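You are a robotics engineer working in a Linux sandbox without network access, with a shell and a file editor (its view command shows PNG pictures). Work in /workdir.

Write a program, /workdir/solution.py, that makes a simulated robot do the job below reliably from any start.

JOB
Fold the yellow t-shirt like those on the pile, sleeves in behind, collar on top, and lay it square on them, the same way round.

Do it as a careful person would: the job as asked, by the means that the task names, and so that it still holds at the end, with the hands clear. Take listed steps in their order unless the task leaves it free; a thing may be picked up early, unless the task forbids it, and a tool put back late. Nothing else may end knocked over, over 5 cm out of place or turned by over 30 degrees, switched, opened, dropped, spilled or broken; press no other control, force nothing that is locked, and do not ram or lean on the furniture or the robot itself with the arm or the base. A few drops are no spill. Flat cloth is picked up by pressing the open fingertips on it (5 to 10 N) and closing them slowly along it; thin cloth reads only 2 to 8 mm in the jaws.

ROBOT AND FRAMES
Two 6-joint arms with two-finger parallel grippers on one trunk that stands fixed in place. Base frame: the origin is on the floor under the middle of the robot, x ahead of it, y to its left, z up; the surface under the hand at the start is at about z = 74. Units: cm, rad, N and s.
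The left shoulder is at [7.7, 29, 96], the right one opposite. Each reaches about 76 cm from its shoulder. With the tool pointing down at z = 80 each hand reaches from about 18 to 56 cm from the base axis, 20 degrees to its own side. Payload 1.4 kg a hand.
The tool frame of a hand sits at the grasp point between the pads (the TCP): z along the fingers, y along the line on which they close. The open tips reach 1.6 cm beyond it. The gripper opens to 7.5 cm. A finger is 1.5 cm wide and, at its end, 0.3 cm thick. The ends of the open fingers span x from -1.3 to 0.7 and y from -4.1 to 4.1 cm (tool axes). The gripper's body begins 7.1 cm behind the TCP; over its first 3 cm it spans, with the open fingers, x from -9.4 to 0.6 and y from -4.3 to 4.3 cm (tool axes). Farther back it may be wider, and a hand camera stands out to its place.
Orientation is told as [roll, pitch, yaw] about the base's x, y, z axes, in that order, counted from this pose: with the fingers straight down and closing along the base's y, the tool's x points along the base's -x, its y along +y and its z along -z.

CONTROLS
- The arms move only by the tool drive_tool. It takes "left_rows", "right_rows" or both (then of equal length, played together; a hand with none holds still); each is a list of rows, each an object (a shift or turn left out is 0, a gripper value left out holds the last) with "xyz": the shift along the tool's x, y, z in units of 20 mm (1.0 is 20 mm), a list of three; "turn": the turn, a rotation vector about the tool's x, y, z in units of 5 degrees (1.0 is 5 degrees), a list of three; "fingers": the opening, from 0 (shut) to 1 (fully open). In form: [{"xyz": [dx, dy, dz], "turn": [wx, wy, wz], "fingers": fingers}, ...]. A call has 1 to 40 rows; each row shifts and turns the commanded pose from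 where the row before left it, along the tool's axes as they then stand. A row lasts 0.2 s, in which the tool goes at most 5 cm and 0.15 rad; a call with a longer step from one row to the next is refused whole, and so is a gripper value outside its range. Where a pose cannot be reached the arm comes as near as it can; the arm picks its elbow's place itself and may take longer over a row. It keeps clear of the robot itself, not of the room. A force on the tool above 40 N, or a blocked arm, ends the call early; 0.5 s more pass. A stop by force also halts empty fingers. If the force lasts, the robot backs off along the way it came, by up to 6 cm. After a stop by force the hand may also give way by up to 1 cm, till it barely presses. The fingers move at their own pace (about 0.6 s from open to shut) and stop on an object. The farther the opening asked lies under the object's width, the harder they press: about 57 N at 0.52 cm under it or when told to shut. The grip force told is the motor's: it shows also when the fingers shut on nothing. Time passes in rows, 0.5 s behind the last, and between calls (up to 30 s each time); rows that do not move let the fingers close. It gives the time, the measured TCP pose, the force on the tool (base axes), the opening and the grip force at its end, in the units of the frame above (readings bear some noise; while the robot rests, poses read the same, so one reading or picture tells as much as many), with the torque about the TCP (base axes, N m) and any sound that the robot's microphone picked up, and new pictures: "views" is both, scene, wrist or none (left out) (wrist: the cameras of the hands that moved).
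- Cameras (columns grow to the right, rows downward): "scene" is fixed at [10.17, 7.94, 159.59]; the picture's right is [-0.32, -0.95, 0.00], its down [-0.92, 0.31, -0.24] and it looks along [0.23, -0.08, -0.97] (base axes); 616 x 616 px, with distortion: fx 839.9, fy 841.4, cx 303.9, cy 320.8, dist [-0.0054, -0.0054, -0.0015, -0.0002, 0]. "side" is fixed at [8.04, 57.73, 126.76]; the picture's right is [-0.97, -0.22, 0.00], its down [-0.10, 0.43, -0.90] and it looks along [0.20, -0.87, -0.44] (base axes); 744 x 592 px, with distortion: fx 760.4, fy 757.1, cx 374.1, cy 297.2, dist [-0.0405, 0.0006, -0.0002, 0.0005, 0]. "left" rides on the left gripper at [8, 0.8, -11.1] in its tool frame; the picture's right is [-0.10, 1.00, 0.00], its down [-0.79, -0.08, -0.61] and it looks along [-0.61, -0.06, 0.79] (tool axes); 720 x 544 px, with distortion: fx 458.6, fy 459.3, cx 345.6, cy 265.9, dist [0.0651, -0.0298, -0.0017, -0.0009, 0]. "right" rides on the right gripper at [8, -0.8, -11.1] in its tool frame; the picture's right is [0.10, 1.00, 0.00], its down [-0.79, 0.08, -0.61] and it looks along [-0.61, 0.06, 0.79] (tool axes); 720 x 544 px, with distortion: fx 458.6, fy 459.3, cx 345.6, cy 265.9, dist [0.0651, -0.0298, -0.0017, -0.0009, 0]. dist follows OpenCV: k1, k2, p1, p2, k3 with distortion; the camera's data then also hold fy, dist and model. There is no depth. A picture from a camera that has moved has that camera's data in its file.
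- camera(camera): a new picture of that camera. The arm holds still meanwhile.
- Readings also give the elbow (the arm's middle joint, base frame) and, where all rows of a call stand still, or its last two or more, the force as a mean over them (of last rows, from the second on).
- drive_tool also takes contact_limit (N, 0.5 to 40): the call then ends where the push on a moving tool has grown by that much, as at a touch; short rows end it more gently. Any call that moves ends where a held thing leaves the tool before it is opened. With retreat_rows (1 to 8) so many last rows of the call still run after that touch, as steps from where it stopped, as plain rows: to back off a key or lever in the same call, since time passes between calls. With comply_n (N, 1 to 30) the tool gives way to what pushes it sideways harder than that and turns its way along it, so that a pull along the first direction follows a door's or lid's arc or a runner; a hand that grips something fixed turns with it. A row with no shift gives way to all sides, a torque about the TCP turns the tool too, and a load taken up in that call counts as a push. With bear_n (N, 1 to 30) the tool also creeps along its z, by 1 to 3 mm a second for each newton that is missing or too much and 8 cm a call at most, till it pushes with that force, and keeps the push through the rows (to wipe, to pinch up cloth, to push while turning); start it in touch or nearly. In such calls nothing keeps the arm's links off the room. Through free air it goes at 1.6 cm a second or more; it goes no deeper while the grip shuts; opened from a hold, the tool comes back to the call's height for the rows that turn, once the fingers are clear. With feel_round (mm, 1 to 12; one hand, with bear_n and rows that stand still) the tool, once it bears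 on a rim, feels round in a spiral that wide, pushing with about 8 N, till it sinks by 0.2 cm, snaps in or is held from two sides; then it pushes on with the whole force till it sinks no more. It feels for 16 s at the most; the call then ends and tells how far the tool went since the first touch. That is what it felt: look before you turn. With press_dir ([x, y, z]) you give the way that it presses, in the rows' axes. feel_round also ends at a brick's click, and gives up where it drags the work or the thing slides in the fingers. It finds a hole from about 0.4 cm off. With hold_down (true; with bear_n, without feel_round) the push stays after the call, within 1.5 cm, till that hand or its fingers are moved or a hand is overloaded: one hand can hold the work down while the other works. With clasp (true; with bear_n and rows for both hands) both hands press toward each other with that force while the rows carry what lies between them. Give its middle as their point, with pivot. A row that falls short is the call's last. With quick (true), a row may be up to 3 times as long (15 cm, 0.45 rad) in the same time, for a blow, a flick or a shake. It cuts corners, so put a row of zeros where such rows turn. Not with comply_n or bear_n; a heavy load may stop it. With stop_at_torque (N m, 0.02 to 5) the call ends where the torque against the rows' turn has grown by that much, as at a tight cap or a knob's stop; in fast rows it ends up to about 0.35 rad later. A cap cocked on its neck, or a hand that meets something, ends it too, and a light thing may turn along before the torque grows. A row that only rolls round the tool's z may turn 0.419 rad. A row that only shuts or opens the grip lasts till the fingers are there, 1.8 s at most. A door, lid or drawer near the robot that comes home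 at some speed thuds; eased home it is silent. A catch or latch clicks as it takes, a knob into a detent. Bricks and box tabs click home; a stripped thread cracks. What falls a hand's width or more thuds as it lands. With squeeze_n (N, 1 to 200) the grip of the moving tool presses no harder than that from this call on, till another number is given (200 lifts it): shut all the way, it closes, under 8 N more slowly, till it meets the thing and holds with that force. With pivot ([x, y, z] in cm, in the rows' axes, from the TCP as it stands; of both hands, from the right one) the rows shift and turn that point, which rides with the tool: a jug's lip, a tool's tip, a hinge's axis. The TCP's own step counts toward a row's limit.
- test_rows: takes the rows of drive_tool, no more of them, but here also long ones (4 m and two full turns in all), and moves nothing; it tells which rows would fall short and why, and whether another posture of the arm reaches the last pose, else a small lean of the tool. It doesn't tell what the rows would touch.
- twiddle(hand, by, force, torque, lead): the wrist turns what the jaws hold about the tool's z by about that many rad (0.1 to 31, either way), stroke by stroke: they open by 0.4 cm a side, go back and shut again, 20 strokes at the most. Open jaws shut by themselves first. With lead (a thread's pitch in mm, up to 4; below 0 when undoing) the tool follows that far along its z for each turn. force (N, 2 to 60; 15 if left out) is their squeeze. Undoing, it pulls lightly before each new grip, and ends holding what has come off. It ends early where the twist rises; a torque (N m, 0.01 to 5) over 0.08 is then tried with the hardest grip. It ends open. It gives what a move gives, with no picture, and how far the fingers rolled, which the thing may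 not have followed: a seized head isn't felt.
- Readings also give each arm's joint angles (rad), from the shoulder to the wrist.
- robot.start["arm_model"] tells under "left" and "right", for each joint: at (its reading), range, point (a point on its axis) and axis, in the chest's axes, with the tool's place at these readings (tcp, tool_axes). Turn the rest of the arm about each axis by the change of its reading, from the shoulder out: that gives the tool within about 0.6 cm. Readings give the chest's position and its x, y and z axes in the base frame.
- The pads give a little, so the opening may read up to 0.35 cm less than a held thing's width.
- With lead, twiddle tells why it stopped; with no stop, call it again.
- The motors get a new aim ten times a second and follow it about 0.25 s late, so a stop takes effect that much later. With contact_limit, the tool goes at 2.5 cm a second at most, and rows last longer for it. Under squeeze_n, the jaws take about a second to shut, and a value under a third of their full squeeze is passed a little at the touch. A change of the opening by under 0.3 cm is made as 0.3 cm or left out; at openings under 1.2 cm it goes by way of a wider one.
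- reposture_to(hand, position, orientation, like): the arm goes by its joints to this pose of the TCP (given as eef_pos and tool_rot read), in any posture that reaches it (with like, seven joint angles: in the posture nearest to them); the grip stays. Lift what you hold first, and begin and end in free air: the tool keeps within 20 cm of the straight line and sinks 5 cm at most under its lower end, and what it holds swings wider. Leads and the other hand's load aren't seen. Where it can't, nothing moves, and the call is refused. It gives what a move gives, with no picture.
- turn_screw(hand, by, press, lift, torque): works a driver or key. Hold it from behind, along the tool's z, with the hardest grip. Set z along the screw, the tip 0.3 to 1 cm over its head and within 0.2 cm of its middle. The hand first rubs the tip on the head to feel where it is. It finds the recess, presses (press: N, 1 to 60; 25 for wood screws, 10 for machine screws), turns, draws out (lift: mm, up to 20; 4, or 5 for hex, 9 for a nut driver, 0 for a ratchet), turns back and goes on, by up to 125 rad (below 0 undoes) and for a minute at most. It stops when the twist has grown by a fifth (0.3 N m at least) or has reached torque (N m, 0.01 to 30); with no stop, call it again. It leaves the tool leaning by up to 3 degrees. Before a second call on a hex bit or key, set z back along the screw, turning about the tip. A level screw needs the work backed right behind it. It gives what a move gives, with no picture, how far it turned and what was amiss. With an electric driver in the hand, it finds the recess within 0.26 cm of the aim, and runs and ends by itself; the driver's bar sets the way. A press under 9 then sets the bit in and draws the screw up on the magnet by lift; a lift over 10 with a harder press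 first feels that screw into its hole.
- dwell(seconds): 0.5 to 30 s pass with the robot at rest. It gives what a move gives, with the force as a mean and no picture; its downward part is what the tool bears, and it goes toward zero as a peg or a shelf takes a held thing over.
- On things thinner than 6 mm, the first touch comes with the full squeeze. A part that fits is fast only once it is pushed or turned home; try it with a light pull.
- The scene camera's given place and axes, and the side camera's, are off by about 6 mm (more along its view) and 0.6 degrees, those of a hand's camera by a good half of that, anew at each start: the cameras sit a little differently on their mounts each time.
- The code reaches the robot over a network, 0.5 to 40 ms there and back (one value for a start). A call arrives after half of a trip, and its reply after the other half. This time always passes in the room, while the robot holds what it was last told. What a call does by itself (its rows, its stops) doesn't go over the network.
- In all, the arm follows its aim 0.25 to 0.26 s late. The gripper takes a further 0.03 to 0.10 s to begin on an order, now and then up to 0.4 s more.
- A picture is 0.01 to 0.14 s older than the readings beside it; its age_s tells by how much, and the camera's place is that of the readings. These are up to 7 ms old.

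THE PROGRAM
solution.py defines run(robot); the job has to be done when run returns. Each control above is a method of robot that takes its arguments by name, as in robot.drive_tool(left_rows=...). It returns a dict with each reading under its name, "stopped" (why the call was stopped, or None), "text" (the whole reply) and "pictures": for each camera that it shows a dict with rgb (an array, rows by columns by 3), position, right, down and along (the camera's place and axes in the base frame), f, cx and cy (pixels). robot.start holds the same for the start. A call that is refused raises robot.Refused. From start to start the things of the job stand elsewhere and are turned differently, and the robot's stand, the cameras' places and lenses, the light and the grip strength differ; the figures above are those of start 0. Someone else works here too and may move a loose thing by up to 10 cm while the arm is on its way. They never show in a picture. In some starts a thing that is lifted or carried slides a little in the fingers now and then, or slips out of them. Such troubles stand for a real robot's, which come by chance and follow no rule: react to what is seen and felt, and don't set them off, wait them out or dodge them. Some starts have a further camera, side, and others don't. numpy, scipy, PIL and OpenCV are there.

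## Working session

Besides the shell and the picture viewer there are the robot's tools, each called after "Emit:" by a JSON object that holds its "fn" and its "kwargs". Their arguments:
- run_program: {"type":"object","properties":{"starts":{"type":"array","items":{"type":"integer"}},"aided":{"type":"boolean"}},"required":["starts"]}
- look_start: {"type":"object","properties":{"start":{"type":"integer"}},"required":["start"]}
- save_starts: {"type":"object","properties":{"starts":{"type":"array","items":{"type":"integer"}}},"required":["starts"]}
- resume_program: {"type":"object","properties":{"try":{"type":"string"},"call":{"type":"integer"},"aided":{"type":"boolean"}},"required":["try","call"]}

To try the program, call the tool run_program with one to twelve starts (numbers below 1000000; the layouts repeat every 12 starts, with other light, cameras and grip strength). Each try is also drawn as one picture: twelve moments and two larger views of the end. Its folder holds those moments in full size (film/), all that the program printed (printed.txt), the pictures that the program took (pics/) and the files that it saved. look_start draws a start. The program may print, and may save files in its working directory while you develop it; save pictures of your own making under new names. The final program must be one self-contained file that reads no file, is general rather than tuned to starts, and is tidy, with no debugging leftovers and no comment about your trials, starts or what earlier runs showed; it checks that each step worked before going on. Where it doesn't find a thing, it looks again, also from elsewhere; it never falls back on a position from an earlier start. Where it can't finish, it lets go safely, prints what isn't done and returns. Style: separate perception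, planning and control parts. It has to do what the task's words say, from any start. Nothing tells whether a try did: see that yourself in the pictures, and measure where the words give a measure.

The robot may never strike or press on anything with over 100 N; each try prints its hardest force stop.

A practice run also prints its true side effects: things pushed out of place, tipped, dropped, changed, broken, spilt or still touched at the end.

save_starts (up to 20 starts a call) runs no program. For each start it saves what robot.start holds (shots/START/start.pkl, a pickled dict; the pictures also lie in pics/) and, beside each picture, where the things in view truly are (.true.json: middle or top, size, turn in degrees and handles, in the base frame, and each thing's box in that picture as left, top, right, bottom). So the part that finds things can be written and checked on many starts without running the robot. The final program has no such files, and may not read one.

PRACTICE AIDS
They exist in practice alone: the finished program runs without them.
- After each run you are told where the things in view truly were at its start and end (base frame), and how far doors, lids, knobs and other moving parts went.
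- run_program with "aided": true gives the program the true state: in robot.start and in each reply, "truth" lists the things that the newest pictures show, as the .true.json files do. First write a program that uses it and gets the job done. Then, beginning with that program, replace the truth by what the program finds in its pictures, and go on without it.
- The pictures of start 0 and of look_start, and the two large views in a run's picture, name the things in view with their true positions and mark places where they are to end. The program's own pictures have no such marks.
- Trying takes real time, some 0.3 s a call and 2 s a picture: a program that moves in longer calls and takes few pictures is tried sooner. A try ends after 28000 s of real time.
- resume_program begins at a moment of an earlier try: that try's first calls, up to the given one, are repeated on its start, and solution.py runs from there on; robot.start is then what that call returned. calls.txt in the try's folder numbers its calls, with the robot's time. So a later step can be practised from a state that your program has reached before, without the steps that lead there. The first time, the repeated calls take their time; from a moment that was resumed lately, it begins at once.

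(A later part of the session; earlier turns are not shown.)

```bash
cd /workdir; cat src/b_cameras.py dev/devtools.py tools/build.py tools/tops.py tools/pick.py tools/brief.py
```

```text
# ======================================================================================
# Perception: cameras and their calibration
# ======================================================================================

NOTHING, UNKNOWN, TABLE, YELLOW, RED, BLUE = range(6)


def colour_classes(rgb):
    """Sorts pixels by two log ratios: one that a colour cast leaves alone, one taken against the table's."""
    red, green, blue = cv2.split(np.log(cv2.GaussianBlur(rgb.astype(np.float32), (0, 0), 1.0) + 4))
    greenish, warmth = green - red + 0.8 * (green - blue), red - blue
    table = (greenish > 0.2) & (warmth < 0.35)
    warmth -= np.median(warmth[table]) if table.mean() > 0.02 else -0.1
    classes = np.full(greenish.shape, UNKNOWN, np.uint8)
    classes[greenish > 0.17] = TABLE
    classes[(greenish > 0.12) & (warmth > 0.55)] = YELLOW
    classes[greenish < -0.3] = RED
    classes[(greenish < 0.17) & (warmth < -0.2)] = BLUE
    return classes


class View:
    """A picture and its camera; hand_pose is the pose as read of the hand that bears the camera."""

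    def __init__(self, name, picture, hand_pose=None):
        self.name, self.hand_pose = name, hand_pose
        self.rgb = np.asarray(picture["rgb"])
        self.focus = np.array([picture["f"], picture.get("fy", picture["f"])])
        self.centre = np.array([picture["cx"], picture["cy"]])
        self.distortion = np.array(picture.get("dist", np.zeros(5)), float)
        self.given = np.array(picture["position"], float), np.array([picture[key] for key in ("right", "down", "along")])
        self.position, self.axes = self.given
        self.classes = colour_classes(self.rgb)

    def correct(self, twist):
        self.position, self.axes = self.given[0] + twist[3:], self.given[1] @ rotation(twist[:3]).T

    def project(self, points):
        local = (points - self.position) @ self.axes.T
        x, y = np.moveaxis(local[..., :2] / np.maximum(local[..., 2:], 1e-3), -1, 0)
        k1, k2, p1, p2, k3 = self.distortion
        r2 = np.minimum(x * x + y * y, 1.5)
        gain = 1 + r2 * (k1 + r2 * (k2 + r2 * k3))
        bent = np.stack([x * gain + 2 * p1 * x * y + p2 * (r2 + 2 * x * x),
                         y * gain + 2 * p2 * x * y + p1 * (r2 + 2 * y * y)], -1)
        return np.where((r2 < 1.5)[..., None], bent * self.focus + self.centre, -1e3)

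    def from_above(self, grid, height):
        """Colour classes and log brightness as they lie on a level plane at that height."""
        pixels = self.project(above(grid.points(), height)).astype(np.float32)
        shrink = grid.step * self.focus[0] * abs(self.axes[2, 2]) / (self.position[2] - TABLE_Z - height)
        shade = cv2.GaussianBlur(self.rgb.mean(-1, dtype=np.float32), (0, 0), max(0.6, 0.5 * shrink))
        return (cv2.remap(self.classes, pixels, None, cv2.INTER_NEAREST, borderValue=NOTHING),
                cv2.remap(np.log(shade + 10), pixels, None, cv2.INTER_LINEAR, borderMode=cv2.BORDER_REPLICATE))


def fine_pattern(shade, cells):
    """Creases, seams and weave, without the light's slow changes."""
    return np.tanh(8 * (shade - cv2.GaussianBlur(shade, (0, 0), cells)))


class Calibration:
    """Finds the joints' offsets and the cameras' true places from features that several views share."""

    # An arm's errors: six joint offsets, a shift of the whole arm, and its camera's turn and shift.
    HAND_SPREAD = np.array([0.008, 0.006, 0.012, 0.05, 0.025, 0.045] + [0.25] * 3 + [0.006] * 3 + [0.22] * 3)
    FIXED_SPREAD = np.array([0.007] * 3 + [0.4] * 3)
    PLAY = np.array([0.001, 0.001, 0.001, 0.003, 0.003, 0.004])     # of each joint, anew in each view

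    def __init__(self, arms):
        self.arms = arms
        self.errors = {"left": np.zeros(15), "right": np.zeros(15), "scene": np.zeros(6)}
        # In the middle of its range an arm's fingertips are about right, whatever its joints' offsets.
        self.middle = {hand: arm.twists(np.array([40.0, 24 * SIDE[hand], 90.0]), FINGERS_DOWN) * [0, 0, 0, 1, 1, 1]
                       for hand, arm in arms.items()}

    def adopt(self, errors):
        self.errors = errors
        for hand, arm in self.arms.items():
            arm.errors = errors[hand][:6]
            arm.offset = errors[hand][6:9] - arm.errors @ self.middle[hand][:, 3:]

    def twists(self, hand, tip, axes):
        return np.vstack([self.arms[hand].twists(tip, axes) - self.middle[hand], np.eye(6)[3:]])

    def error_at(self, hand, tip, axes):
        twist = self.errors[hand][:9] @ self.twists(hand, tip, axes)
        return twist[3:], rotation(twist[:3])

    def true_pose(self, hand, tip, axes):
        """The pose that a hand has where it reads so."""
        shift, turn = self.error_at(hand, tip, axes)
        return tip + shift, turn @ axes

    def read_pose(self, hand, tip, axes):
        """What a hand reads where it has that pose."""
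        read = tip, axes
        for _ in range(3):
            shift, turn = self.error_at(hand, *read)
            read = tip - shift, turn.T @ axes
        return read

    def effects(self, view):
        """The camera's turn and shift for each error."""
        if view.hand_pose is None:
            return np.eye(6)
        tip, axes = view.hand_pose
        joints = self.twists(view.name, tip, axes)
        joints[:, 3:] += np.cross(joints[:, :3], view.given[0] - tip)
        return np.vstack([joints, np.kron(np.eye(2), axes.T)])

    def apply(self, view):
        view.correct(self.errors[view.name] @ self.effects(view))
        return view

    @staticmethod
    def features(view, centre):
        grid, height = Grid.around(centre, 16, 0.07), 2.0
        classes, shade = view.from_above(grid, height)
        picture = (127 + 127 * fine_pattern(shade, 12)).astype(np.uint8)
        usable = grid.grow(classes == YELLOW, 0.4) & ~grid.grow(grid.grow(classes <= UNKNOWN, -0.2), 0.5)
        found, looks = cv2.SIFT_create(700, contrastThreshold=0.02).detectAndCompute(picture, usable.astype(np.uint8))
        if len(found) < 20:
            return None
        rays = unit(above(grid.place([point.pt[::-1] for point in found]), height) - view.position)
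        return rays @ view.axes.T, looks, np.radians([point.angle for point in found])

    @staticmethod
    def shared(first, second):
        """Rays (in each camera's axes) to the features that two views have in common."""
        pairs = cv2.BFMatcher().knnMatch(first[1], second[1], k=2)
        pairs = np.array([(best.queryIdx, best.trainIdx) for best, other in pairs
                          if best.distance < 0.8 * other.distance], int).reshape(-1, 2)
        pairs = pairs[np.abs(wrap(first[2][pairs[:, 0]] - second[2][pairs[:, 1]])) < 0.5]
        if len(pairs) < 12:
            return None
        rays = first[0][pairs[:, 0]], second[0][pairs[:, 1]]
        fits = cv2.findEssentialMat(*(ray[:, :2] / ray[:, 2:] for ray in rays), np.eye(3), cv2.RANSAC, 0.999, 0.0025)[1]
        if fits is None or fits.sum() < 12:
            return None
        keep = np.flatnonzero(fits)
        keep = keep[::math.ceil(len(keep) / 40)]
        return rays[0][keep], rays[1][keep]

    def fit(self, views, centre):
        """Adjusts to views of the shirt lying about centre; returns the names of the views that took part."""
        features = [self.features(view, centre) for view in views]
        links = [(i, j, self.shared(features[i], features[j])) for i in range(len(views)) for j in range(i)
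                 if features[i] and features[j]]
        links = [link for link in links if link[2]]
        if not links:
            return []
        owners = [np.concatenate([np.full(len(link[2][0]), link[k]) for link in links]) for k in (0, 1)]
        rays = [np.concatenate([link[2][k] @ views[link[k]].given[1] for link in links]) for k in (0, 1)]
        first = {"left": 0, "right": 15, "scene": 30}
        spread = np.r_[self.HAND_SPREAD, self.HAND_SPREAD, self.FIXED_SPREAD, np.tile(self.PLAY, len(views))]
        effects = np.zeros((len(views), len(spread), 6))
        for i, view in enumerate(views):
            own = self.effects(view)
            effects[i, first[view.name]:first[view.name] + len(own)] = own
            if view.hand_pose is not None:
                effects[i, 36 + 6 * i:42 + 6 * i] = own[:6] + self.middle[view.name]
        places = np.array([view.given[0] for view in views])

        def misfit(scaled, width):
            twists = (scaled * spread) @ effects
            turns, moved = rotation(twists[:, :3]), places + twists[:, 3:]
            a, b = (np.einsum("nij,nj->ni", turns[owners[k]], rays[k]) for k in (0, 1))
            base = moved[owners[1]] - moved[owners[0]]
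            normals = np.cross(base, a), np.cross(base, b)
            miss = 500 * (normals[0] * b).sum(-1) / np.hypot(length(normals[0]), length(normals[1]))
            return np.r_[np.sign(miss) * width * np.sqrt(np.log1p((miss / width) ** 2)), scaled]

        scaled = np.zeros(len(spread))
        for width in (20.0, 3.0, 0.8):
            scaled = optimize.least_squares(misfit, scaled, args=(width,), max_nfev=8).x
        self.adopt({name: (scaled * spread)[first[name]:first[name] + len(self.errors[name])] for name in first})
        for view, twist in zip(views, (scaled * spread) @ effects):
            view.correct(twist)
        return [views[i].name for i in np.unique(owners)]
import json,glob,time,os,pickle,numpy as np,cv2
from scipy.spatial.transform import Rotation as _R
np.set_printoptions(precision=1,suppress=True,linewidth=250,legacy='1.25')
_log=None; _t=[time.time()]; T0=time.time(); N=[0]
def log(*a):
    global _log
    if not os.getcwd().startswith('/workdir/runs'): return print(*a)
    if _log is None: _log=open('log.txt','a')
    print(*a,file=_log,flush=True)
def truth(arms,name='yellow'):
    for t in arms.reading.get('truth',[]):
        if name in t['name']: return t
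def tlog(arms):
    y=truth(arms)
    if y: log('  T',y['own_corners'],y['neck'],y['lies_open'],y['top_z']); return np.array(y['own_corners']),np.array(y['neck'])
def trace(arms,reply,hands):
    H=('left','right')
    with open('cmd.jsonl','a') as f: f.write(json.dumps({'t':arms.reading['time_s'],'p':{h:arms.read_pose(h)[0].tolist() for h in H},'sent':{h:[arms.sent[h][0].tolist(),arms.sent[h][1].tolist()] for h in H}})+'\n')
    o=f"t={reply['time_s']} ({time.time()-_t[0]:.0f}s)"; _t[0]=time.time()
    for h in hands:
        p,R=arms.pose(h); c,C=arms.told[h]
        o+=f" {h[0]}:{p} e{p-c} {np.degrees(np.linalg.norm(_R.from_matrix(R@C.T).as_rotvec())):.1f}d F{arms.force(h).round(0)} w{arms.opening(h)}"
    ex={k[:150]:str(v)[:100] for k,v in reply.items() if k not in arms.robot.start and k not in('pictures','truth','text') and not any(w in k for w in('allow','mean','stop'))}
    log(o.replace('  ',' '),(reply['stopped'] or '')[:80].replace('the force on the tool changed by as much as was asked','touch'),ex or '')
def dump(arms,top):
    N[0]+=1; tlog(arms)
    cl=top.cloth
    if not cl.any(): return
    c=np.argwhere(cl); lo=np.maximum(c.min(0)-60,0); hi=c.max(0)+60; sl=(slice(lo[0],hi[0]),slice(lo[1],hi[1]))
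    pickle.dump(dict(low=top.grid.place(lo),step=top.grid.step,height=top.height,classes=top.classes[sl],pattern=top.pattern[sl].astype(np.float16),colours=top.colours[sl],truth=arms.reading.get('truth'),t=arms.reading['time_s']),open(f'top{N[0]:02d}.pkl','wb'))
    log('  SURVEY',N[0],'area',round(top.grid.area(cl)),'t',arms.reading['time_s'],'cpu',round(time.process_time()),'real',round(time.time()-T0))
def mark(points):
    f=f'top{N[0]:02d}.pkl'
    if os.path.exists(f): d=pickle.load(open(f,'rb')); d['marks']=points; pickle.dump(d,open(f,'wb'))
def save_state(**k): pickle.dump(k,open('state.pkl','wb'))
def resume(arms):
    H=('left','right'); found=None
    if arms.reading['time_s']>0:
        best=9
        for f in sorted(glob.glob(f'/workdir/runs/*_start{start_no()}/cmd.jsonl')):
            for l in open(f):
                e=json.loads(l)
                if 'sent' in e and abs(e['t']-arms.reading['time_s'])<20:
                    d=max(np.abs(np.array(e['p'][h])-arms.read_pose(h)[0]).max() for h in H)+0.01*abs(e['t']-arms.reading['time_s'])
                    if d<=best: best=d; arms.sent={h:(np.array(e['sent'][h][0]),np.array(e['sent'][h][1])) for h in H}; found=f
        log('match',round(best,2))
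        log('resumed',found)
        st=pickle.load(open(os.path.dirname(found)+'/state.pkl','rb')); pickle.dump(st,open('state.pkl','wb'))
        if len(st['errors']['left'])==12: st['errors']=pickle.load(open(f'/workdir/dev/err{start_no()}.pkl','rb'))
        arms.calibration.adopt(st['errors']); arms.recalibrate()
        return st
def start_of(robot):
    return robot.start if 'arm_model' in robot.start else pickle.load(open(f'/workdir/shots/{start_no() if start_no()<60 else 0}/start.pkl','rb'))
def start_no(): return int(os.getcwd().split('start')[-1].split('_')[0])
def overlay(view,pts,name,marks=()):
    im=view.rgb[...,::-1].copy()
    for p in view.project(pts):
        if abs(p).max()<2000: cv2.circle(im,tuple(int(x) for x in p),1,(255,0,255),-1)
    for m in marks: cv2.drawMarker(im,tuple(int(x) for x in view.project(np.asarray(m))),(255,255,0),cv2.MARKER_CROSS,14,1)
    cv2.imwrite(name,im)
def show(f):
    o=f'({f.origin[0]:.1f},{f.origin[1]:.1f},{np.degrees(f.turn)%360:.0f})'
    if hasattr(f,'folds'): o+=' folds'+str([(round(np.degrees(a)%360),round(float(d),1)) for a,d in f.folds])+f' misfit {f.misfit:.2f}'
    if hasattr(f,'size'): o+=f' size {f.size} h{f.height} fill {f.filled:.2f} stray {f.stray:.1f}'
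    return o
def _pack(x): return (type(x).__name__,dict(x.__dict__)) if hasattr(x,'origin') else x
def _unpack(x,G): return G[x[0]](**x[1]) if isinstance(x,tuple) else x
KEYS=('lane','tip_lays','face_up','expected'); CFG={'stop':(),'max_t':1e9,'steps':99}
def calls():
    return CFG.get('calls',0)
def checkpoint(job,step):
    t=job.arms.reading['time_s']; log('STEP',step.__name__,'t',t,'call',calls())
    st=dict(step=step.__name__,errors=job.arms.calibration.errors,seen=job.room.seen,pile=_pack(job.room.pile),sent=job.arms.sent,t=t,call=calls(),
            p={h:job.arms.read_pose(h)[0] for h in('left','right')},**{k:_pack(getattr(job,k)) for k in KEYS})
    pickle.dump(st,open(f'state{calls():04d}.pkl','wb')); CFG['steps']-=1
    return step.__name__ in CFG['stop'] or t>CFG['max_t'] or CFG['steps']<0
def restore(job):
    A=job.arms; t=A.reading['time_s']
    class Counting:
        def __init__(s,r): s.r=r
        def __getattr__(s,k):
            f=getattr(s.r,k)
            if not callable(f) or k=='Refused': return f
            def g(**kw): CFG['calls']=calls()+1; return f(**kw)
            return g
    A.robot=Counting(A.robot)
    if t==0: return None
    best=(9,)
    for f in sorted(glob.glob(f'/workdir/runs/*_start{start_no()}/state0*.pkl')):
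        s=pickle.load(open(f,'rb')); d=max(np.abs(s['p'][h]-A.read_pose(h)[0]).max() for h in s['p'])+0.01*abs(s['t']-t)
        if d<best[0]-1e-6: best=(d,f,s)
    d,f,s=best; log('resumed',f,round(d,2)); G=type(job).__init__.__globals__; CFG['calls']=s['call']
    A.sent=s['sent']; A.calibration.adopt(s['errors']); A.recalibrate(); job.room.seen=s['seen']; job.room.pile=_unpack(s['pile'],G); job.room.update()
    for k in KEYS:
        if k in s: setattr(job,k,_unpack(s[k],G))
    return getattr(job,s['step'])
def variant(first): return int(os.path.basename(os.getcwd())[:3])-first
def start_of(robot):
    if 'arm_model' in robot.start:
        if os.getcwd().startswith('/workdir/runs'): pickle.dump({k:v for k,v in robot.start.items() if k in('arm_model','chest position')},open(f'/workdir/dev/models/{start_no()}.pkl','wb'))
        return robot.start
    return pickle.load(open(f'/workdir/dev/models/{start_no()}.pkl','rb'))
"""build.py dev [exp.py | python text] | lib | final"""
import sys,glob,re,os
src=''.join(open(f).read() for f in sorted(glob.glob('/workdir/src/*.py')))
if sys.argv[1]=='final':
    src=''.join(l for l in src.splitlines(True) if not l.rstrip().endswith('# DEV'))
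    open('/workdir/solution.py','w').write(src)
else:
    src="import sys; sys.path.insert(0,'/workdir/dev')\nfrom devtools import *\n"+src
    open('/workdir/dev/lib.py','w').write(src)
    src+='''
_run=run
def run(robot):
    import traceback
    try: _run(robot)
    except Exception: log(traceback.format_exc()[-900:]); print('EXC')
    log('END cpu',round(time.process_time()),'real',round(time.time()-T0))
'''
    for a in sys.argv[2:]: src+='\n'+(open(a).read() if os.path.exists(a) else a)+'\n'
    if sys.argv[1]=='dev': open('/workdir/solution.py','w').write(src)
"""tops.py run [starts] : sheet of surveys, one row per start"""
import sys,glob,pickle,cv2,numpy as np,re,os
sys.path.insert(0,'/workdir/tools'); from sheet import sheet
def render(f,size=62,marks=True,res=0.15):
    d=pickle.load(open(f,'rb')); im=d['colours']; st=d['step']; n=int(size/st)
    c=np.argwhere(d['classes']==3); ctr=(c.min(0)+c.max(0))//2 if len(c) else np.array(im.shape[:2])//2
    P=np.pad(im,((n,n),(n,n),(0,0))); lo=ctr-n//2; o=P[lo[0]+n:lo[0]+2*n,lo[1]+n:lo[1]+2*n][::-1,::-1,::-1].copy(); low=d['low']+lo*st
    o=np.clip(o*(150/max(np.percentile(o[...,2],90),60)),0,255).astype(np.uint8)
    px=lambda p:(int(n-1-(p[1]-low[1])/st),int(n-1-(p[0]-low[0])/st))
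    for v in range(-60,100,10):
        cv2.putText(o,str(v),(px([0,v])[0]-8,n-3),0,0.35,(255,255,255)); cv2.putText(o,str(v),(0,px([v,0])[1]+3),0,0.35,(255,255,255))
    y=[t for t in (d['truth'] or []) if 'yellow' in t['name']]; lab=''
    if y and marks:
        for p,col in zip(y[0]['own_corners']+[y[0]['neck']],[(0,0,255)]*2+[(255,0,0)]*2+[(255,255,255)]): cv2.circle(o,px(p),4,col,1 if p[2]<74.35 else 2)
        lab=str(y[0]['lies_open'])
    for p in d.get('marks',[]): cv2.drawMarker(o,px(p),(255,0,255),cv2.MARKER_CROSS,10,2)
    return o,lab
if __name__=='__main__':
    run=sys.argv[1]; w=int(os.environ.get('W',250)); size=float(os.environ.get('S',56)); sel=os.environ.get('K')
    dirs=sorted(glob.glob(f'/workdir/runs/{run}_start*'),key=lambda d:int(d.split('start')[-1]))
    if len(sys.argv)>2: dirs=[d for d in dirs if d.split('start')[-1] in sys.argv[2:]]
    rows=[eval(f"sorted(glob.glob(d+'/top*.pkl'))[{sel or ':'}]") for d in dirs]; m=max(map(len,rows)); T=[];L=[]
    cols=int(os.environ.get('C',0))
    for d,r in zip(dirs,rows):
        for k in range(len(r) if cols else m):
            if k<len(r): o,lab=render(r[k],size); T.append(o); L.append(d.split('start')[-1]+':'+r[k][-6:-4]+' '+lab)
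            else: T.append(np.zeros((9,9,3),np.uint8)); L.append('')
    sheet(T,cols or m,w,'/workdir/v/a.jpg',L)
"""pick.py cols width size run_start:no ..."""
import sys,glob; sys.path.insert(0,'/workdir/tools')
from tops import *
T=[];L=[]
for a in sys.argv[4:]:
    r,k=a.split(':'); r=r if '_' in r else r+'_start*'; r=r.replace('_','_start') if 'start' not in r else r
    o,lab=render(glob.glob(f'/workdir/runs/{r}/top{int(k):02d}.pkl')[0],float(sys.argv[3])); T.append(o); L.append(a+' '+lab)
sheet(T,int(sys.argv[1]),int(sys.argv[2]),'/workdir/v/a.jpg',L)
"""brief.py run [starts]: one line per start"""
import sys,glob,re
dirs=sorted(glob.glob(f'/workdir/runs/{sys.argv[1]}_start*'),key=lambda d:int(d.split('start')[-1]))
if len(sys.argv)>2: dirs=[d for d in dirs if d.split('start')[-1] in sys.argv[2:]]
for d in dirs:
    o=d.split('/')[-1][4:].replace('start','')+': '; t=0
    for l in open(d+'/log.txt'):
        l=l.strip()
        if l.startswith('STEP'): t=l.split()[3]; c=l.split()[5]
        if l.startswith('LAY '): o+={'one':'A','ends':'B','corners':'C','flap':'D'}[l.split()[1]]
        if l.startswith('ONE FLAP'): o+=f' E@{c}'
        if l.startswith('DRAW'): o+=f' draw@{c}'
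        if l.startswith('HALVE'): o+=f' half@{c}'
        if l.startswith('PACKET'): o+=f' P@{c}'
        if l.startswith('FINAL'): o+=' '+re.sub(r'FINAL \S+','FIN',l)
        if l.startswith('TROUBLE'): o+=' !'+l[8:48]+'! '
        if 'leant' in l: o+=' LEANT '
        if l.startswith('Traceback') or 'Error' in l: o+=' EXC '+l[:80]
        if l.startswith('END'): o+=f' |t{t} '+l[4:]
    print(o)
```

```bash
cd /workdir; python3 tools/brief.py 051; for s in 1 8 11; do tail -12 runs/051_start$s/log.txt | cut -c1-220; done
```

```text
0: AAAAAAACD E@244 draw@259 half@274 P@289 !the shirt is not folded neatly! AAAAA |t651.7 cpu 67 real 1594
1: AACD !the shirt slipped out of the fingers!  |t195.5 cpu 30 real 498
2: AAAAAAAAAAAABAAAAAC !a pinch took no hold!  |t656.8 cpu 68 real 1524
3: AACCC !a pinch took no hold! C !a pinch took no hold! C !a pinch took no hold! CD E@244 !the first side is not folded in neatly! DCCCCCC !a pinch took no hold! C !a pinch took no hold!  |t661.9 cpu 68 real 1516
4: AAAACCDD E@276 !the first side is not folded in neatly! DD E@345 !the first side is not folded in neatly! DD E@402 !the first side is not folded in neatly! CC |t677.3 cpu 71 real 1481
5: AA !a move ended early: row 4 (row 4: the ar! AAAAAAAAAAAAAC !a pinch took no hold! C !a pinch took no hold! AAA |t646.0 cpu 67 real 1506
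6: AAAAAAAAAA !a move ended early: stopped in row 3 (le! AAAAAAAABC |t658.9 cpu 69 real 1572
7: AAACCCCDD E@274 !the first side is not folded in neatly! DD E@322 !the first side is not folded in neatly! CCCAA |t648.0 cpu 69 real 1612
8: AACCCCD !a pinch took no hold! D !a move ended early: stopped in row 10 (r!  |t355.6 cpu 47 real 887
9: ACAACC !a pinch took no hold! C !a pinch took no hold! C !a pinch took no hold! D E@333 !the first side is not folded in neatly! DD E@406 draw@429 |t651.2 cpu 75 real 1363
10: AAC !a move ended early: row 3 (row 3: the ar! CD !a move ended early: row 18 (row 18: the !  !a pinch took no hold!  !a pinch took no hold!  !a pinch took no hold!  !a pinch took no hold!  !a pinch took no hold!  !a pinch took no hold!  !a pinch took no hold!  !a pinch took no hold!  !a pinch took no hold!  !a pinch took no hold!  !a pinch took no hold!  |t649.5 cpu 84 real 888
11: AACACAAAAAAAC !a move ended early: row 1 (row 1: the ar!  |t460.1 cpu 57 real 1148
  File "solution.py", line 1360, in shift
    return self.play({hand: [(self.told[hand][0] + np.asarray(shift) * i / count, self.told[hand][1],
           ~~~~~~~~~^^^^^^^^^^^^^^^^^^^^^^^^^^^^^^^^^^^^^^^^^^^^^^^^^^^^^^^^^^^^^^^^^^^^^^^^^^^^^^^^^
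                              fingers and fingers[hand])
                              ^^^^^^^^^^^^^^^^^^^^^^^^^^
                             for i in range(1, count + 1)] for hand, shift in shifts.items()}, **options)
                             ^^^^^^^^^^^^^^^^^^^^^^^^^^^^^^^^^^^^^^^^^^^^^^^^^^^^^^^^^^^^^^^^^^^^^^^^^^^^
  File "solution.py", line 1325, in play
    raise Trouble("a move ended early: " + str(stopped))
<run_path>.Trouble: a move ended early: row 2 (row 2: the arm can't take that pose from this posture; short by 0.6 cm and 0.0 rad)

END cpu 30 real 498
  File "solution.py", line 1360, in shift
    return self.play({hand: [(self.told[hand][0] + np.asarray(shift) * i / count, self.told[hand][1],
           ~~~~~~~~~^^^^^^^^^^^^^^^^^^^^^^^^^^^^^^^^^^^^^^^^^^^^^^^^^^^^^^^^^^^^^^^^^^^^^^^^^^^^^^^^^
                              fingers and fingers[hand])
                              ^^^^^^^^^^^^^^^^^^^^^^^^^^
                             for i in range(1, count + 1)] for hand, shift in shifts.items()}, **options)
                             ^^^^^^^^^^^^^^^^^^^^^^^^^^^^^^^^^^^^^^^^^^^^^^^^^^^^^^^^^^^^^^^^^^^^^^^^^^^^
  File "solution.py", line 1325, in play
    raise Trouble("a move ended early: " + str(stopped))
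<run_path>.Trouble: a move ended early: row 4 (row 4: the arm can't take that pose from this posture; short by 1.0 cm and 0.0 rad)

END cpu 47 real 887
  File "solution.py", line 1360, in shift
    return self.play({hand: [(self.told[hand][0] + np.asarray(shift) * i / count, self.told[hand][1],
           ~~~~~~~~~^^^^^^^^^^^^^^^^^^^^^^^^^^^^^^^^^^^^^^^^^^^^^^^^^^^^^^^^^^^^^^^^^^^^^^^^^^^^^^^^^
                              fingers and fingers[hand])
                              ^^^^^^^^^^^^^^^^^^^^^^^^^^
                             for i in range(1, count + 1)] for hand, shift in shifts.items()}, **options)
                             ^^^^^^^^^^^^^^^^^^^^^^^^^^^^^^^^^^^^^^^^^^^^^^^^^^^^^^^^^^^^^^^^^^^^^^^^^^^^
  File "solution.py", line 1325, in play
    raise Trouble("a move ended early: " + str(stopped))
<run_path>.Trouble: a move ended early: row 1 (row 1: the arm is stretched; short by 1.1 cm and 0.0 rad)

END cpu 57 real 1148
```

```bash
cd /workdir; grep -hE "LAYOUT|LAY |GAP|HELD|SURVEY|TROUBLE|STRIP|ONE FLAP|PACKET" runs/051_start0/log.txt runs/051_start9/log.txt runs/051_start4/log.txt | cut -c1-130
```

```text
  SURVEY 1 area 267 t 4.1 cpu 2 real 6
  SURVEY 2 area 299 t 85.3 cpu 15 real 103
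  SURVEY 3 area 272 t 89.8 cpu 15 real 107
  LAYOUT (38.4,11.1,335) folds[(90, -0.0)] misfit 2.69 None False
  HELD [0.32] 0.0
  LAY one tip (26.0,32.0,300)
  SURVEY 4 area 434 t 125.1 cpu 19 real 214
  LAYOUT (30.4,10.9,312) folds[(269, 0.2)] misfit 1.67 None False
  HELD [0.22] 0.0
  LAY one tip (26.0,22.0,300)
  SURVEY 5 area 445 t 157.4 cpu 22 real 292
  LAYOUT (43.8,8.0,205) folds[(197, 0.3)] misfit 1.74 None False
  HELD [0.22] 0.0
  LAY one tip (26.0,22.0,300)
  SURVEY 6 area 450 t 186.1 cpu 24 real 370
  LAYOUT (43.6,7.5,296) folds[(90, -0.1)] misfit 1.60 None False
  HELD [0.31] 0.0
  LAY one tip (26.0,22.0,300)
  SURVEY 7 area 426 t 215.6 cpu 27 real 457
  LAYOUT (26.3,5.2,35) folds[(165, 0.4)] misfit 1.91 [36.6 13.3] False
  HELD [0.26] 0.0
  LAY one tip (26.0,22.0,300)
  SURVEY 8 area 387 t 245.2 cpu 30 real 546
  LAYOUT (26.3,1.0,299) folds[(270, 0.0)] misfit 1.91 None False
  HELD [0.24] 0.0
  LAY one tip (26.0,22.0,300)
  SURVEY 9 area 393 t 279.4 cpu 32 real 641
  LAYOUT (45.4,10.4,222) folds[(180, 1.3)] misfit 2.03 [41.6  6.6] False
  HELD [0.41] 0.0
  LAY one tip (26.0,22.0,300)
  SURVEY 10 area 577 t 308.5 cpu 35 real 724
  LAYOUT (42.9,11.3,207) folds[(205, 0.1)] misfit 1.00 None False
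  LAY corners (26.0,0.0,0) 1.0
  HELD [0.27, 0.51] 22.7
  GAP 22.7 30.8
  SURVEY 11 area 963 t 349.6 cpu 40 real 855
  LAYOUT (37.5,2.0,85) folds[(83, 11.7)] misfit 0.96 [40.6  8. ] False
  LAY flap (26.0,4.0,0) 1
  HELD [0.36, 0.34] 28.9
  GAP 28.9 34.9
  SURVEY 12 area 851 t 385.2 cpu 43 real 948
  ONE FLAP (32.3,5.1,92) folds[(88, 7.6)] misfit 0.51 None
  HELD [0.19, 0.36] 22.3
  SURVEY 13 area 600 t 412.5 cpu 46 real 1012
  STRIP (33.2,4.5,88) size [36.7 17.3] h1.0 fill 0.95 stray 0.6
  HELD [0.19, 0.48] 30.9
  SURVEY 14 area 551 t 448.1 cpu 51 real 1105
  STRIP (43.9,-1.9,175) size [37.4 16.7] h1.0 fill 0.88 stray 1.0
  HELD [0.19, 0.51] 12.1
  SURVEY 15 area 296 t 502.1 cpu 57 real 1229
  SURVEY 16 area 336 t 505.9 cpu 58 real 1232
  PACKET (51.2,-3.9,355) size [18.2 21.3] h1.5 fill 0.87 stray 0.5 [0.5 0.3]
  TROUBLE the shirt is not folded neatly
  SURVEY 17 area 343 t 505.9 cpu 58 real 1233
  LAYOUT (41.6,-5.4,25) folds[(164, 0.1)] misfit 2.55 [52.1 -3.7] False
  HELD [0.27] 0.0
  LAY one tip (26.0,22.0,300)
  SURVEY 18 area 320 t 536.5 cpu 60 real 1314
  LAYOUT (34.4,23.3,325) folds[(90, -0.0)] misfit 2.47 None False
  HELD [0.31] 0.0
  LAY one tip (26.0,22.0,300)
  SURVEY 19 area 364 t 565.9 cpu 62 real 1394
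  LAYOUT (44.5,12.6,117) folds[(270, 0.0)] misfit 2.14 [39.9 13.9] False
  HELD [0.32] 0.0
  LAY one tip (26.0,22.0,300)
  SURVEY 20 area 450 t 594.6 cpu 64 real 1460
  LAYOUT (26.1,4.8,293) folds[(270, 0.0)] misfit 1.67 None False
  HELD [0.24] 0.0
  LAY one tip (26.0,22.0,300)
  SURVEY 21 area 553 t 627.6 cpu 66 real 1536
  LAYOUT (43.1,7.8,185) folds[(221, 0.9)] misfit 1.46 [35.6  4.4] False
  HELD [0.31] 0.0
  LAY one tip (26.0,22.0,300)
  SURVEY 1 area 279 t 3.9 cpu 2 real 7
  SURVEY 2 area 294 t 83.0 cpu 15 real 103
  SURVEY 3 area 276 t 88.5 cpu 16 real 109
  LAYOUT (50.1,-2.7,146) folds[(90, 0.1)] misfit 2.65 None False
  HELD [0.34] 0.0
  LAY one tip (40.0,-8.0,70)
  SURVEY 4 area 494 t 126.0 cpu 19 real 225
  LAYOUT (38.5,10.6,333) folds[(198, -0.1)] misfit 1.28 None False
  LAY corners (26.0,14.0,0) -1.0
  HELD [0.47, 0.53] 16.9
  GAP 16.9 21.9
  SURVEY 5 area 854 t 182.4 cpu 25 real 401
  LAYOUT (37.8,11.0,298) folds[(349, 9.8)] misfit 1.33 None False
  HELD [0.22] 0.0
  LAY one tip (40.0,-8.0,70)
  SURVEY 6 area 552 t 218.6 cpu 29 real 489
  LAYOUT (55.0,10.7,185) folds[(144, 1.2)] misfit 1.48 [51.2  9.9] False
  HELD [0.25] 0.0
  LAY one tip (40.0,-8.0,70)
  SURVEY 7 area 560 t 254.8 cpu 32 real 576
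  LAYOUT (38.5,13.6,212) folds[(329, 0.2)] misfit 1.09 None False
  LAY corners (26.0,14.0,0) -1.0
  HELD [0.19, 0.19] 26.7
  GAP 26.7 32.8
  SURVEY 8 area 997 t 312.6 cpu 38 real 713
  LAYOUT (41.4,14.7,79) folds[(340, 13.6)] misfit 1.00 [42.7 19.3] False
  LAY corners (26.0,6.0,0) 1.0
  HELD [0.0, 0.15] 26.5
  TROUBLE a pinch took no hold
  SURVEY 9 area 1004 t 356.8 cpu 44 real 764
  LAYOUT (41.2,14.6,78) folds[(341, 13.9)] misfit 1.01 [42.8 19.2] False
  LAY corners (26.0,6.0,0) 1.0
  HELD [0.0, 0.25] 26.1
  TROUBLE a pinch took no hold
  SURVEY 10 area 1000 t 400.1 cpu 49 real 812
  LAYOUT (40.2,12.1,76) folds[(186, 16.5)] misfit 1.02 [42.8 19.2] False
  LAY corners (26.0,6.0,0) 1.0
  HELD [0.0, 0.22] 24.3
  TROUBLE a pinch took no hold
  SURVEY 11 area 1019 t 444.3 cpu 55 real 875
  LAYOUT (38.8,13.0,77) folds[(101, 13.8)] misfit 0.86 [42.1 19.2] False
  LAY flap (34.0,12.0,0) 1
  HELD [0.25, 0.28] 27.5
  GAP 27.5 33.9
  SURVEY 12 area 809 t 488.5 cpu 60 real 990
  ONE FLAP (37.3,13.7,101) folds[(82, 5.9)] misfit 0.46 None
  TROUBLE the first side is not folded in neatly
  SURVEY 13 area 810 t 501.2 cpu 62 real 1000
  LAYOUT (37.3,13.8,101) folds[(83, 5.9)] misfit 0.47 None False
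  LAY flap (34.0,12.0,0) 1
  HELD [0.19, 0.31] 31.1
  GAP 31.1 37.1
  SURVEY 14 area 894 t 547.0 cpu 67 real 1108
  LAYOUT (40.2,13.4,91) folds[(88, 8.3)] misfit 0.19 [46.2 21.5] True
  LAY flap (34.0,12.0,0) 1
  HELD [0.34, 0.47] 30.3
  GAP 30.3 36.5
  SURVEY 15 area 885 t 591.1 cpu 70 real 1218
  ONE FLAP (39.8,13.4,93) folds[(89, 7.9)] misfit 0.26 None
  HELD [0.22, 0.22] 22.3
  SURVEY 16 area 663 t 622.3 cpu 72 real 1283
  STRIP (41.2,12.6,93) size [38.1 18.3] h1.0 fill 0.95 stray 0.5
  HELD [0.22, 0.19] 32.6
  SURVEY 1 area 271 t 4.8 cpu 3 real 9
  SURVEY 2 area 299 t 85.1 cpu 15 real 101
  SURVEY 3 area 269 t 89.9 cpu 16 real 104
  LAYOUT (42.6,-23.3,144) folds[(90, -0.0)] misfit 2.68 None False
  HELD [0.39] 0.0
  LAY one tip (32.0,20.0,300)
  SURVEY 4 area 400 t 124.4 cpu 19 real 198
  LAYOUT (48.4,10.1,295) folds[(90, 0.0)] misfit 1.75 None False
  HELD [0.31] 0.0
  LAY one tip (32.0,20.0,300)
  SURVEY 5 area 516 t 160.8 cpu 23 real 288
  LAYOUT (33.4,-0.7,153) folds[(45, -1.1)] misfit 1.38 None False
  HELD [0.23] 0.0
  LAY one tip (32.0,20.0,300)
  SURVEY 6 area 467 t 196.3 cpu 26 real 368
  LAYOUT (35.3,-4.0,59) folds[(138, 0.7)] misfit 1.71 [37.5  0. ] False
  HELD [0.23] 0.0
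  LAY one tip (32.0,20.0,300)
  SURVEY 7 area 576 t 235.9 cpu 29 real 459
  LAYOUT (34.4,-3.7,22) folds[(181, 1.2)] misfit 1.24 None False
  LAY corners (26.0,4.0,0) -1.0
  HELD [0.23, 0.23] 11.9
  GAP 11.9 20.0
  SURVEY 8 area 899 t 289.2 cpu 34 real 627
  LAYOUT (38.0,6.5,95) folds[(95, 10.8)] misfit 1.25 None False
  LAY corners (26.0,-4.0,0) 1.0
  HELD [0.23, 0.23] 22.7
  GAP 22.7 30.9
  SURVEY 9 area 1086 t 338.1 cpu 39 real 746
  LAYOUT (38.6,-3.2,82) folds[(95, 14.9)] misfit 0.56 None False
  LAY flap (28.0,-2.0,0) 1
  HELD [0.2, 0.27] 28.7
  GAP 28.7 34.7
  SURVEY 10 area 861 t 377.5 cpu 44 real 833
  LAYOUT (32.9,-0.6,93) folds[(87, 7.0)] misfit 0.50 [39.6  6.2] True
  LAY flap (28.0,-2.0,0) 1
  HELD [0.23, 0.2] 31.5
  GAP 31.5 37.2
  SURVEY 11 area 913 t 420.1 cpu 48 real 934
  ONE FLAP (34.0,-0.1,102) folds[(79, 8.3)] misfit 0.67 None
  TROUBLE the first side is not folded in neatly
  SURVEY 12 area 912 t 433.6 cpu 50 real 945
  LAYOUT (34.0,-0.0,102) folds[(79, 8.3)] misfit 0.66 None False
  LAY flap (28.0,-2.0,0) 1
  HELD [0.23, 0.23] 30.2
  GAP 30.2 36.3
  SURVEY 13 area 757 t 473.5 cpu 55 real 1032
  LAYOUT (29.7,-1.3,96) folds[(87, 4.7)] misfit 0.64 [38.6  6.8] True
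  LAY flap (28.0,-2.0,0) 1
  HELD [0.23, 0.27] 30.2
  GAP 30.2 35.9
  SURVEY 14 area 775 t 511.9 cpu 58 real 1132
  ONE FLAP (31.0,-1.5,95) folds[(89, 5.3)] misfit 0.69 None
  TROUBLE the first side is not folded in neatly
  SURVEY 15 area 776 t 518.8 cpu 59 real 1138
  LAYOUT (31.0,-1.4,95) folds[(89, 5.3)] misfit 0.69 None False
  LAY flap (28.0,-2.0,0) 1
  HELD [0.2, 0.23] 29.7
  GAP 29.7 35.8
  SURVEY 16 area 719 t 552.4 cpu 62 real 1222
  LAYOUT (29.8,-1.6,91) folds[(90, 4.1)] misfit 0.58 [39.   6.2] True
  LAY flap (28.0,-2.0,0) 1
  HELD [0.27, 0.16] 29.6
  GAP 29.6 35.7
  SURVEY 17 area 794 t 590.2 cpu 64 real 1305
  ONE FLAP (31.0,-0.5,96) folds[(87, 5.6)] misfit 1.24 None
  TROUBLE the first side is not folded in neatly
  SURVEY 18 area 796 t 597.1 cpu 66 real 1310
  LAYOUT (30.6,-1.7,270) folds[(272, 5.1)] misfit 1.04 None False
  LAY corners (26.0,2.0,0) -1.0
  HELD [0.2, 0.2] 22.4
  GAP 22.4 30.6
  SURVEY 19 area 731 t 642.8 cpu 69 real 1408
  LAYOUT (29.7,2.1,195) folds[(345, 3.8)] misfit 1.12 None False
  LAY corners (26.0,4.0,0) -1.0
  HELD [0.16, 0.2] 25.6
  GAP 25.6 30.1
```

```bash
cd /workdir; awk '/LAY corners/{f=1} f{print} /ONE FLAP/{exit}' runs/051_start0/log.txt | cut -c1-200
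```

```text
  LAY corners (26.0,0.0,0) 1.0
  pinch {'left': (array([26.4, 19.3]), 0.0, array([-2., -6.])), 'right': (array([30.7, -3.1]), 0.0, array([-3.,  5.]))} 0.37
t=315.2 (6s) l:[24.9 19.8 78.8] e[ 0.1 -0.  0. ] 0.4d F[ 1. -1. 0.] w7.46 r:[28.6 -4.2 78.8] e[-0.6 -0.2 -0. ] 1.7d F[ 1. -1. 1.] w7.5  
t=316.0 (0s) l:[25.2 19.7 78.8] e[ 0.4 -0.2 0. ] 1.0d F[-1. 0. 1.] w7.46 r:[29. -4.1 78.6] e[-0.3 -0.1 -0.2] 0.9d F[-1. -2. 0.] w7.5  
  close left [ 0.1 -0.8] 0.51
  close right [ 0.6 -0.3] 0.52
t=317.4 (3s) l:[24.6 20.4 76.9] e[ 0.4 -0.4 0.1] 1.0d F[ 0. -1. 1.] w3.47 r:[28.7 -3.7 76.8] e[-0.2 -0.1 -0. ] 1.0d F[ 0. -0. 1.] w3.5  
t=321.6 (16s) l:[26. 19.6 74.3] e[ 0.1 -0.5 0. ] 1.1d F[-2. 1. 9.] w0.27  
t=325.8 (18s) r:[30. -3. 74.3] e[-0.4 -0.3 0. ] 1.4d F[-3. -1. 7.] w0.51  
  HELD [0.27, 0.51] 22.7
t=326.9 (6s) l:[26.7 19.6 78.9] e[ 0.6 -0.3 -0.3] 2.0d F[ 0. -0. -1.] w0.27 r:[30.5 -2.5 78.8] e[ 0.1 0.2 -0.5] 0.2d F[ 0. 0. -1.] w0.49  
t=331.8 (23s) l:[ 60.7 12. 117.6] e[-0.3 0.5 -0.3] 0.8d F[ 4. -2. 3.] w0.27 r:[ 60.9 -10.7 117.2] e[-0.1 0.4 -0.6] 1.6d F[-4. -1. -3.] w0.31  
t=332.5 (2s) l:[ 60.8 12.7 117.8] e[-0.2 0.6 -0.2] 1.1d F[ 4. -1. 2.] w0.27 r:[ 61.1 -11.4 116.9] e[ 0.1 0.2 -0.6] 1.7d F[4. 2. 1.] w0.31  
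t=333.3 (2s) l:[ 60.8 13.2 117.8] e[-0.1 0.5 -0.1] 1.1d F[ 4. -1. 1.] w0.27 r:[ 61.1 -12.2 116.8] e[ 0.1 0.1 -0.7] 1.9d F[5. 1. 3.] w0.31  
t=334.0 (2s) l:[ 60.8 13.7 117.9] e[-0.1 0.5 -0.1] 1.3d F[ 5. -1. 2.] w0.27 r:[ 61. -12.7 116.6] e[ 0.  0.2 -0.7] 1.9d F[3. 2. 3.] w0.31  
t=334.8 (3s) l:[ 60.7 14.1 117.8] e[-0.2 0.3 -0.2] 1.4d F[ 5. -2. 2.] w0.27 r:[ 61. -13.2 116.7] e[ 0.  0.2 -0.6] 1.9d F[5. 1. 3.] w0.31  
t=335.6 (3s) l:[ 60.6 14.5 117.8] e[-0.3 0. -0.2] 1.4d F[ 4. -3. 3.] w0.27 r:[ 61. -13.6 116.7] e[-0.  0.4 -0.6] 2.0d F[4. 3. 2.] w0.31  
t=336.3 (3s) l:[ 60.6 14.9 117.9] e[-0.4 -0.2 -0.1] 1.7d F[ 4. -2. 3.] w0.27 r:[ 61. -14. 116.8] e[-0.  0.5 -0.4] 2.0d F[4. 2. 3.] w0.31  
t=337.1 (3s) l:[ 60.6 15.3 118.2] e[-0.4 -0.4 0.2] 1.7d F[-1. -3. -2.] w0.27 r:[ 61. -14.4 116.9] e[-0.  0.8 -0.3] 2.3d F[4. 3. 3.] w0.31  
  GAP 22.7 30.8
t=342.9 (27s) l:[26.4 13.8 75.6] e[ 0.2 -0.6 0.2] 2.0d F[-1. -0. 2.] w0.27 r:[ 26.1 -14.8 75.6] e[0.1 0. 0.4] 1.0d F[0. 1. 2.] w0.29  
t=343.9 (5s) l:[26.4 14.2 75.4] e[ 0.3 -0.3 0. ] 1.0d F[-0. 0. 0.] w2.47 r:[ 26.2 -15.  75.6] e[ 0.2 -0.2 0.4] 0.4d F[-1. -1. 1.] w2.48  
t=345.3 (5s) l:[26.5 14.1 80.1] e[ 0.4 -0.3 -0.2] 1.1d F[ 0. 0. -2.] w2.47 r:[ 26.2 -15.  80.3] e[ 0.2 -0.2 0.1] 0.4d F[-0. 0. -1.] w2.48  
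STEP spread t 345.3 call 221
t=349.6 (4s) l:[28. 43.9 99.8] e[ 0. -0. -0.2] 0.5d F[-1. 0. -1.] w7.5 r:[ 28.4 -44.5 100.3] e[ 0.4 -0.5 0.3] 1.3d F[-0. -1. -1.] w7.5  
  SURVEY 11 area 963 t 349.6 cpu 40 real 855
  LAYOUT (37.5,2.0,85) folds[(83, 11.7)] misfit 0.96 [40.6  8. ] False
  LAY flap (26.0,4.0,0) 1
  pinch {'left': (array([48.4, 13.6]), 0.0, array([0., 0.])), 'right': (array([ 46. , -15.2]), 0.0, array([0., 0.]))} 0.02
t=355.5 (6s) l:[48.6 15.5 79.1] e[-0.  0.  0.3] 1.6d F[-4. 1. -1.] w7.5 r:[ 45.7 -17.2 79.2] e[-0.2 -0.  0.4] 1.7d F[-4. -0. -0.] w7.5  
t=356.2 (0s) l:[48.7 15.3 79.1] e[ 0.1 -0.1 0.3] 0.7d F[-3. 1. -1.] w7.5 r:[ 45.7 -17.2 79.2] e[-0.1 -0.  0.4] 1.0d F[-4. -1. 0.] w7.5  
  close left [-0.3  0. ] 0.73
  close right [0.  0.1] 0.6
t=357.6 (2s) l:[49. 15.4 77.2] e[ 0.2 -0.1 0.4] 0.4d F[-1. -0. 1.] w3.79 r:[ 45.8 -17.2 77.3] e[-0.1 0.  0.5] 0.9d F[-1. 1. 1.] w3.81  
t=361.8 (9s) l:[49.1 14. 73.9] e[ 0.5 0.3 -0. ] 1.2d F[-3. 3. 5.] w0.36  
t=366.0 (17s) r:[ 45.9 -15.8 74. ] e[-0.2 -0.5 0. ] 1.7d F[-2. -3. 7.] w0.34  
  HELD [0.36, 0.34] 28.9
t=367.2 (4s) l:[49.3 13.8 77.9] e[ 0.4 0.1 -0.6] 1.1d F[ 1. 0. -2.] w0.26 r:[ 46.3 -15.5 78.1] e[ 0.2 -0.1 -0.7] 0.9d F[ 1. -0. -1.] w0.34  
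t=370.4 (12s) l:[ 57.2 18.3 110.8] e[ 0.2 -0.1 -0.2] 0.8d F[ 2. -1. -0.] w0.26 r:[ 56.4 -10.5 110. ] e[-0.3 -0.1 -0.6] 2.0d F[4. 0. 2.] w0.34  
t=371.1 (3s) l:[ 57.2 18.9 111. ] e[ 0.2 -0.1 -0.1] 1.0d F[ 2. -1. 2.] w0.26 r:[ 56.9 -10.9 110.3] e[ 0.1 0.2 -0.3] 0.8d F[4. 2. 2.] w0.34  
t=371.9 (3s) l:[ 57.1 19.6 110.9] e[ 0.1 -0. -0.1] 0.8d F[ 4. -1. 3.] w0.26 r:[ 56.9 -11.5 110.3] e[ 0.1 0.2 -0.2] 0.7d F[3. 3. 3.] w0.34  
t=372.7 (3s) l:[ 57.  20.1 110.8] e[-0. -0.1 -0.2] 0.7d F[ 5. -2. 2.] w0.26 r:[ 57. -12.1 110.2] e[ 0.3 0.2 -0.3] 0.8d F[5. 2. 2.] w0.34  
t=373.4 (2s) l:[ 56.8 20.7 110.8] e[-0.2 -0.2 -0.3] 0.4d F[ 4. -1. 3.] w0.26 r:[ 56.9 -12.6 110.3] e[ 0.2 0.3 -0.2] 0.9d F[4. 2. 3.] w0.34  
t=374.2 (2s) l:[ 56.8 21.1 110.7] e[-0.3 -0.4 -0.3] 0.6d F[ 2. -2. 3.] w0.26 r:[ 56.8 -12.9 110.3] e[ 0.  0.6 -0.3] 1.2d F[4. 3. 3.] w0.34  
  GAP 28.9 34.9
t=379.2 (20s) l:[26.6 20.3 75.6] e[ 0.5 -0.4 -0.3] 1.8d F[-2. 0. 1.] w0.26 r:[ 26.2 -12.7 76.1] e[0.2 0.2 0.1] 0.7d F[ 2. 2. -1.] w0.34  
t=380.2 (4s) l:[26.4 20.6 75.7] e[ 0.3 -0.2 -0.3] 0.9d F[-3. 1. -0.] w2.45 r:[ 26.3 -12.7 76. ] e[ 0.3 0.1 -0. ] 0.1d F[ 1. 1. -0.] w2.53  
t=381.5 (3s) l:[26.4 20.5 80.3] e[ 0.2 -0.2 -0.6] 1.2d F[ 0. 0. -2.] w2.45 r:[ 26.6 -12.6 80.8] e[ 0.6 0.3 -0.2] 0.8d F[ 1. 0. -2.] w2.53  
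STEP fold_second_side t 381.5 call 244
t=385.2 (2s) l:[27.9 43.7 99.6] e[-0.1 -0.3 -0.4] 0.4d F[-0. -0. -1.] w7.46 r:[ 28.9 -44.2 100.1] e[ 0.7 -0.1 0.1] 1.5d F[-2. 1. -1.] w7.5  
  SURVEY 12 area 851 t 385.2 cpu 43 real 948
  ONE FLAP (32.3,5.1,92) folds[(88, 7.6)] misfit 0.51 None
```

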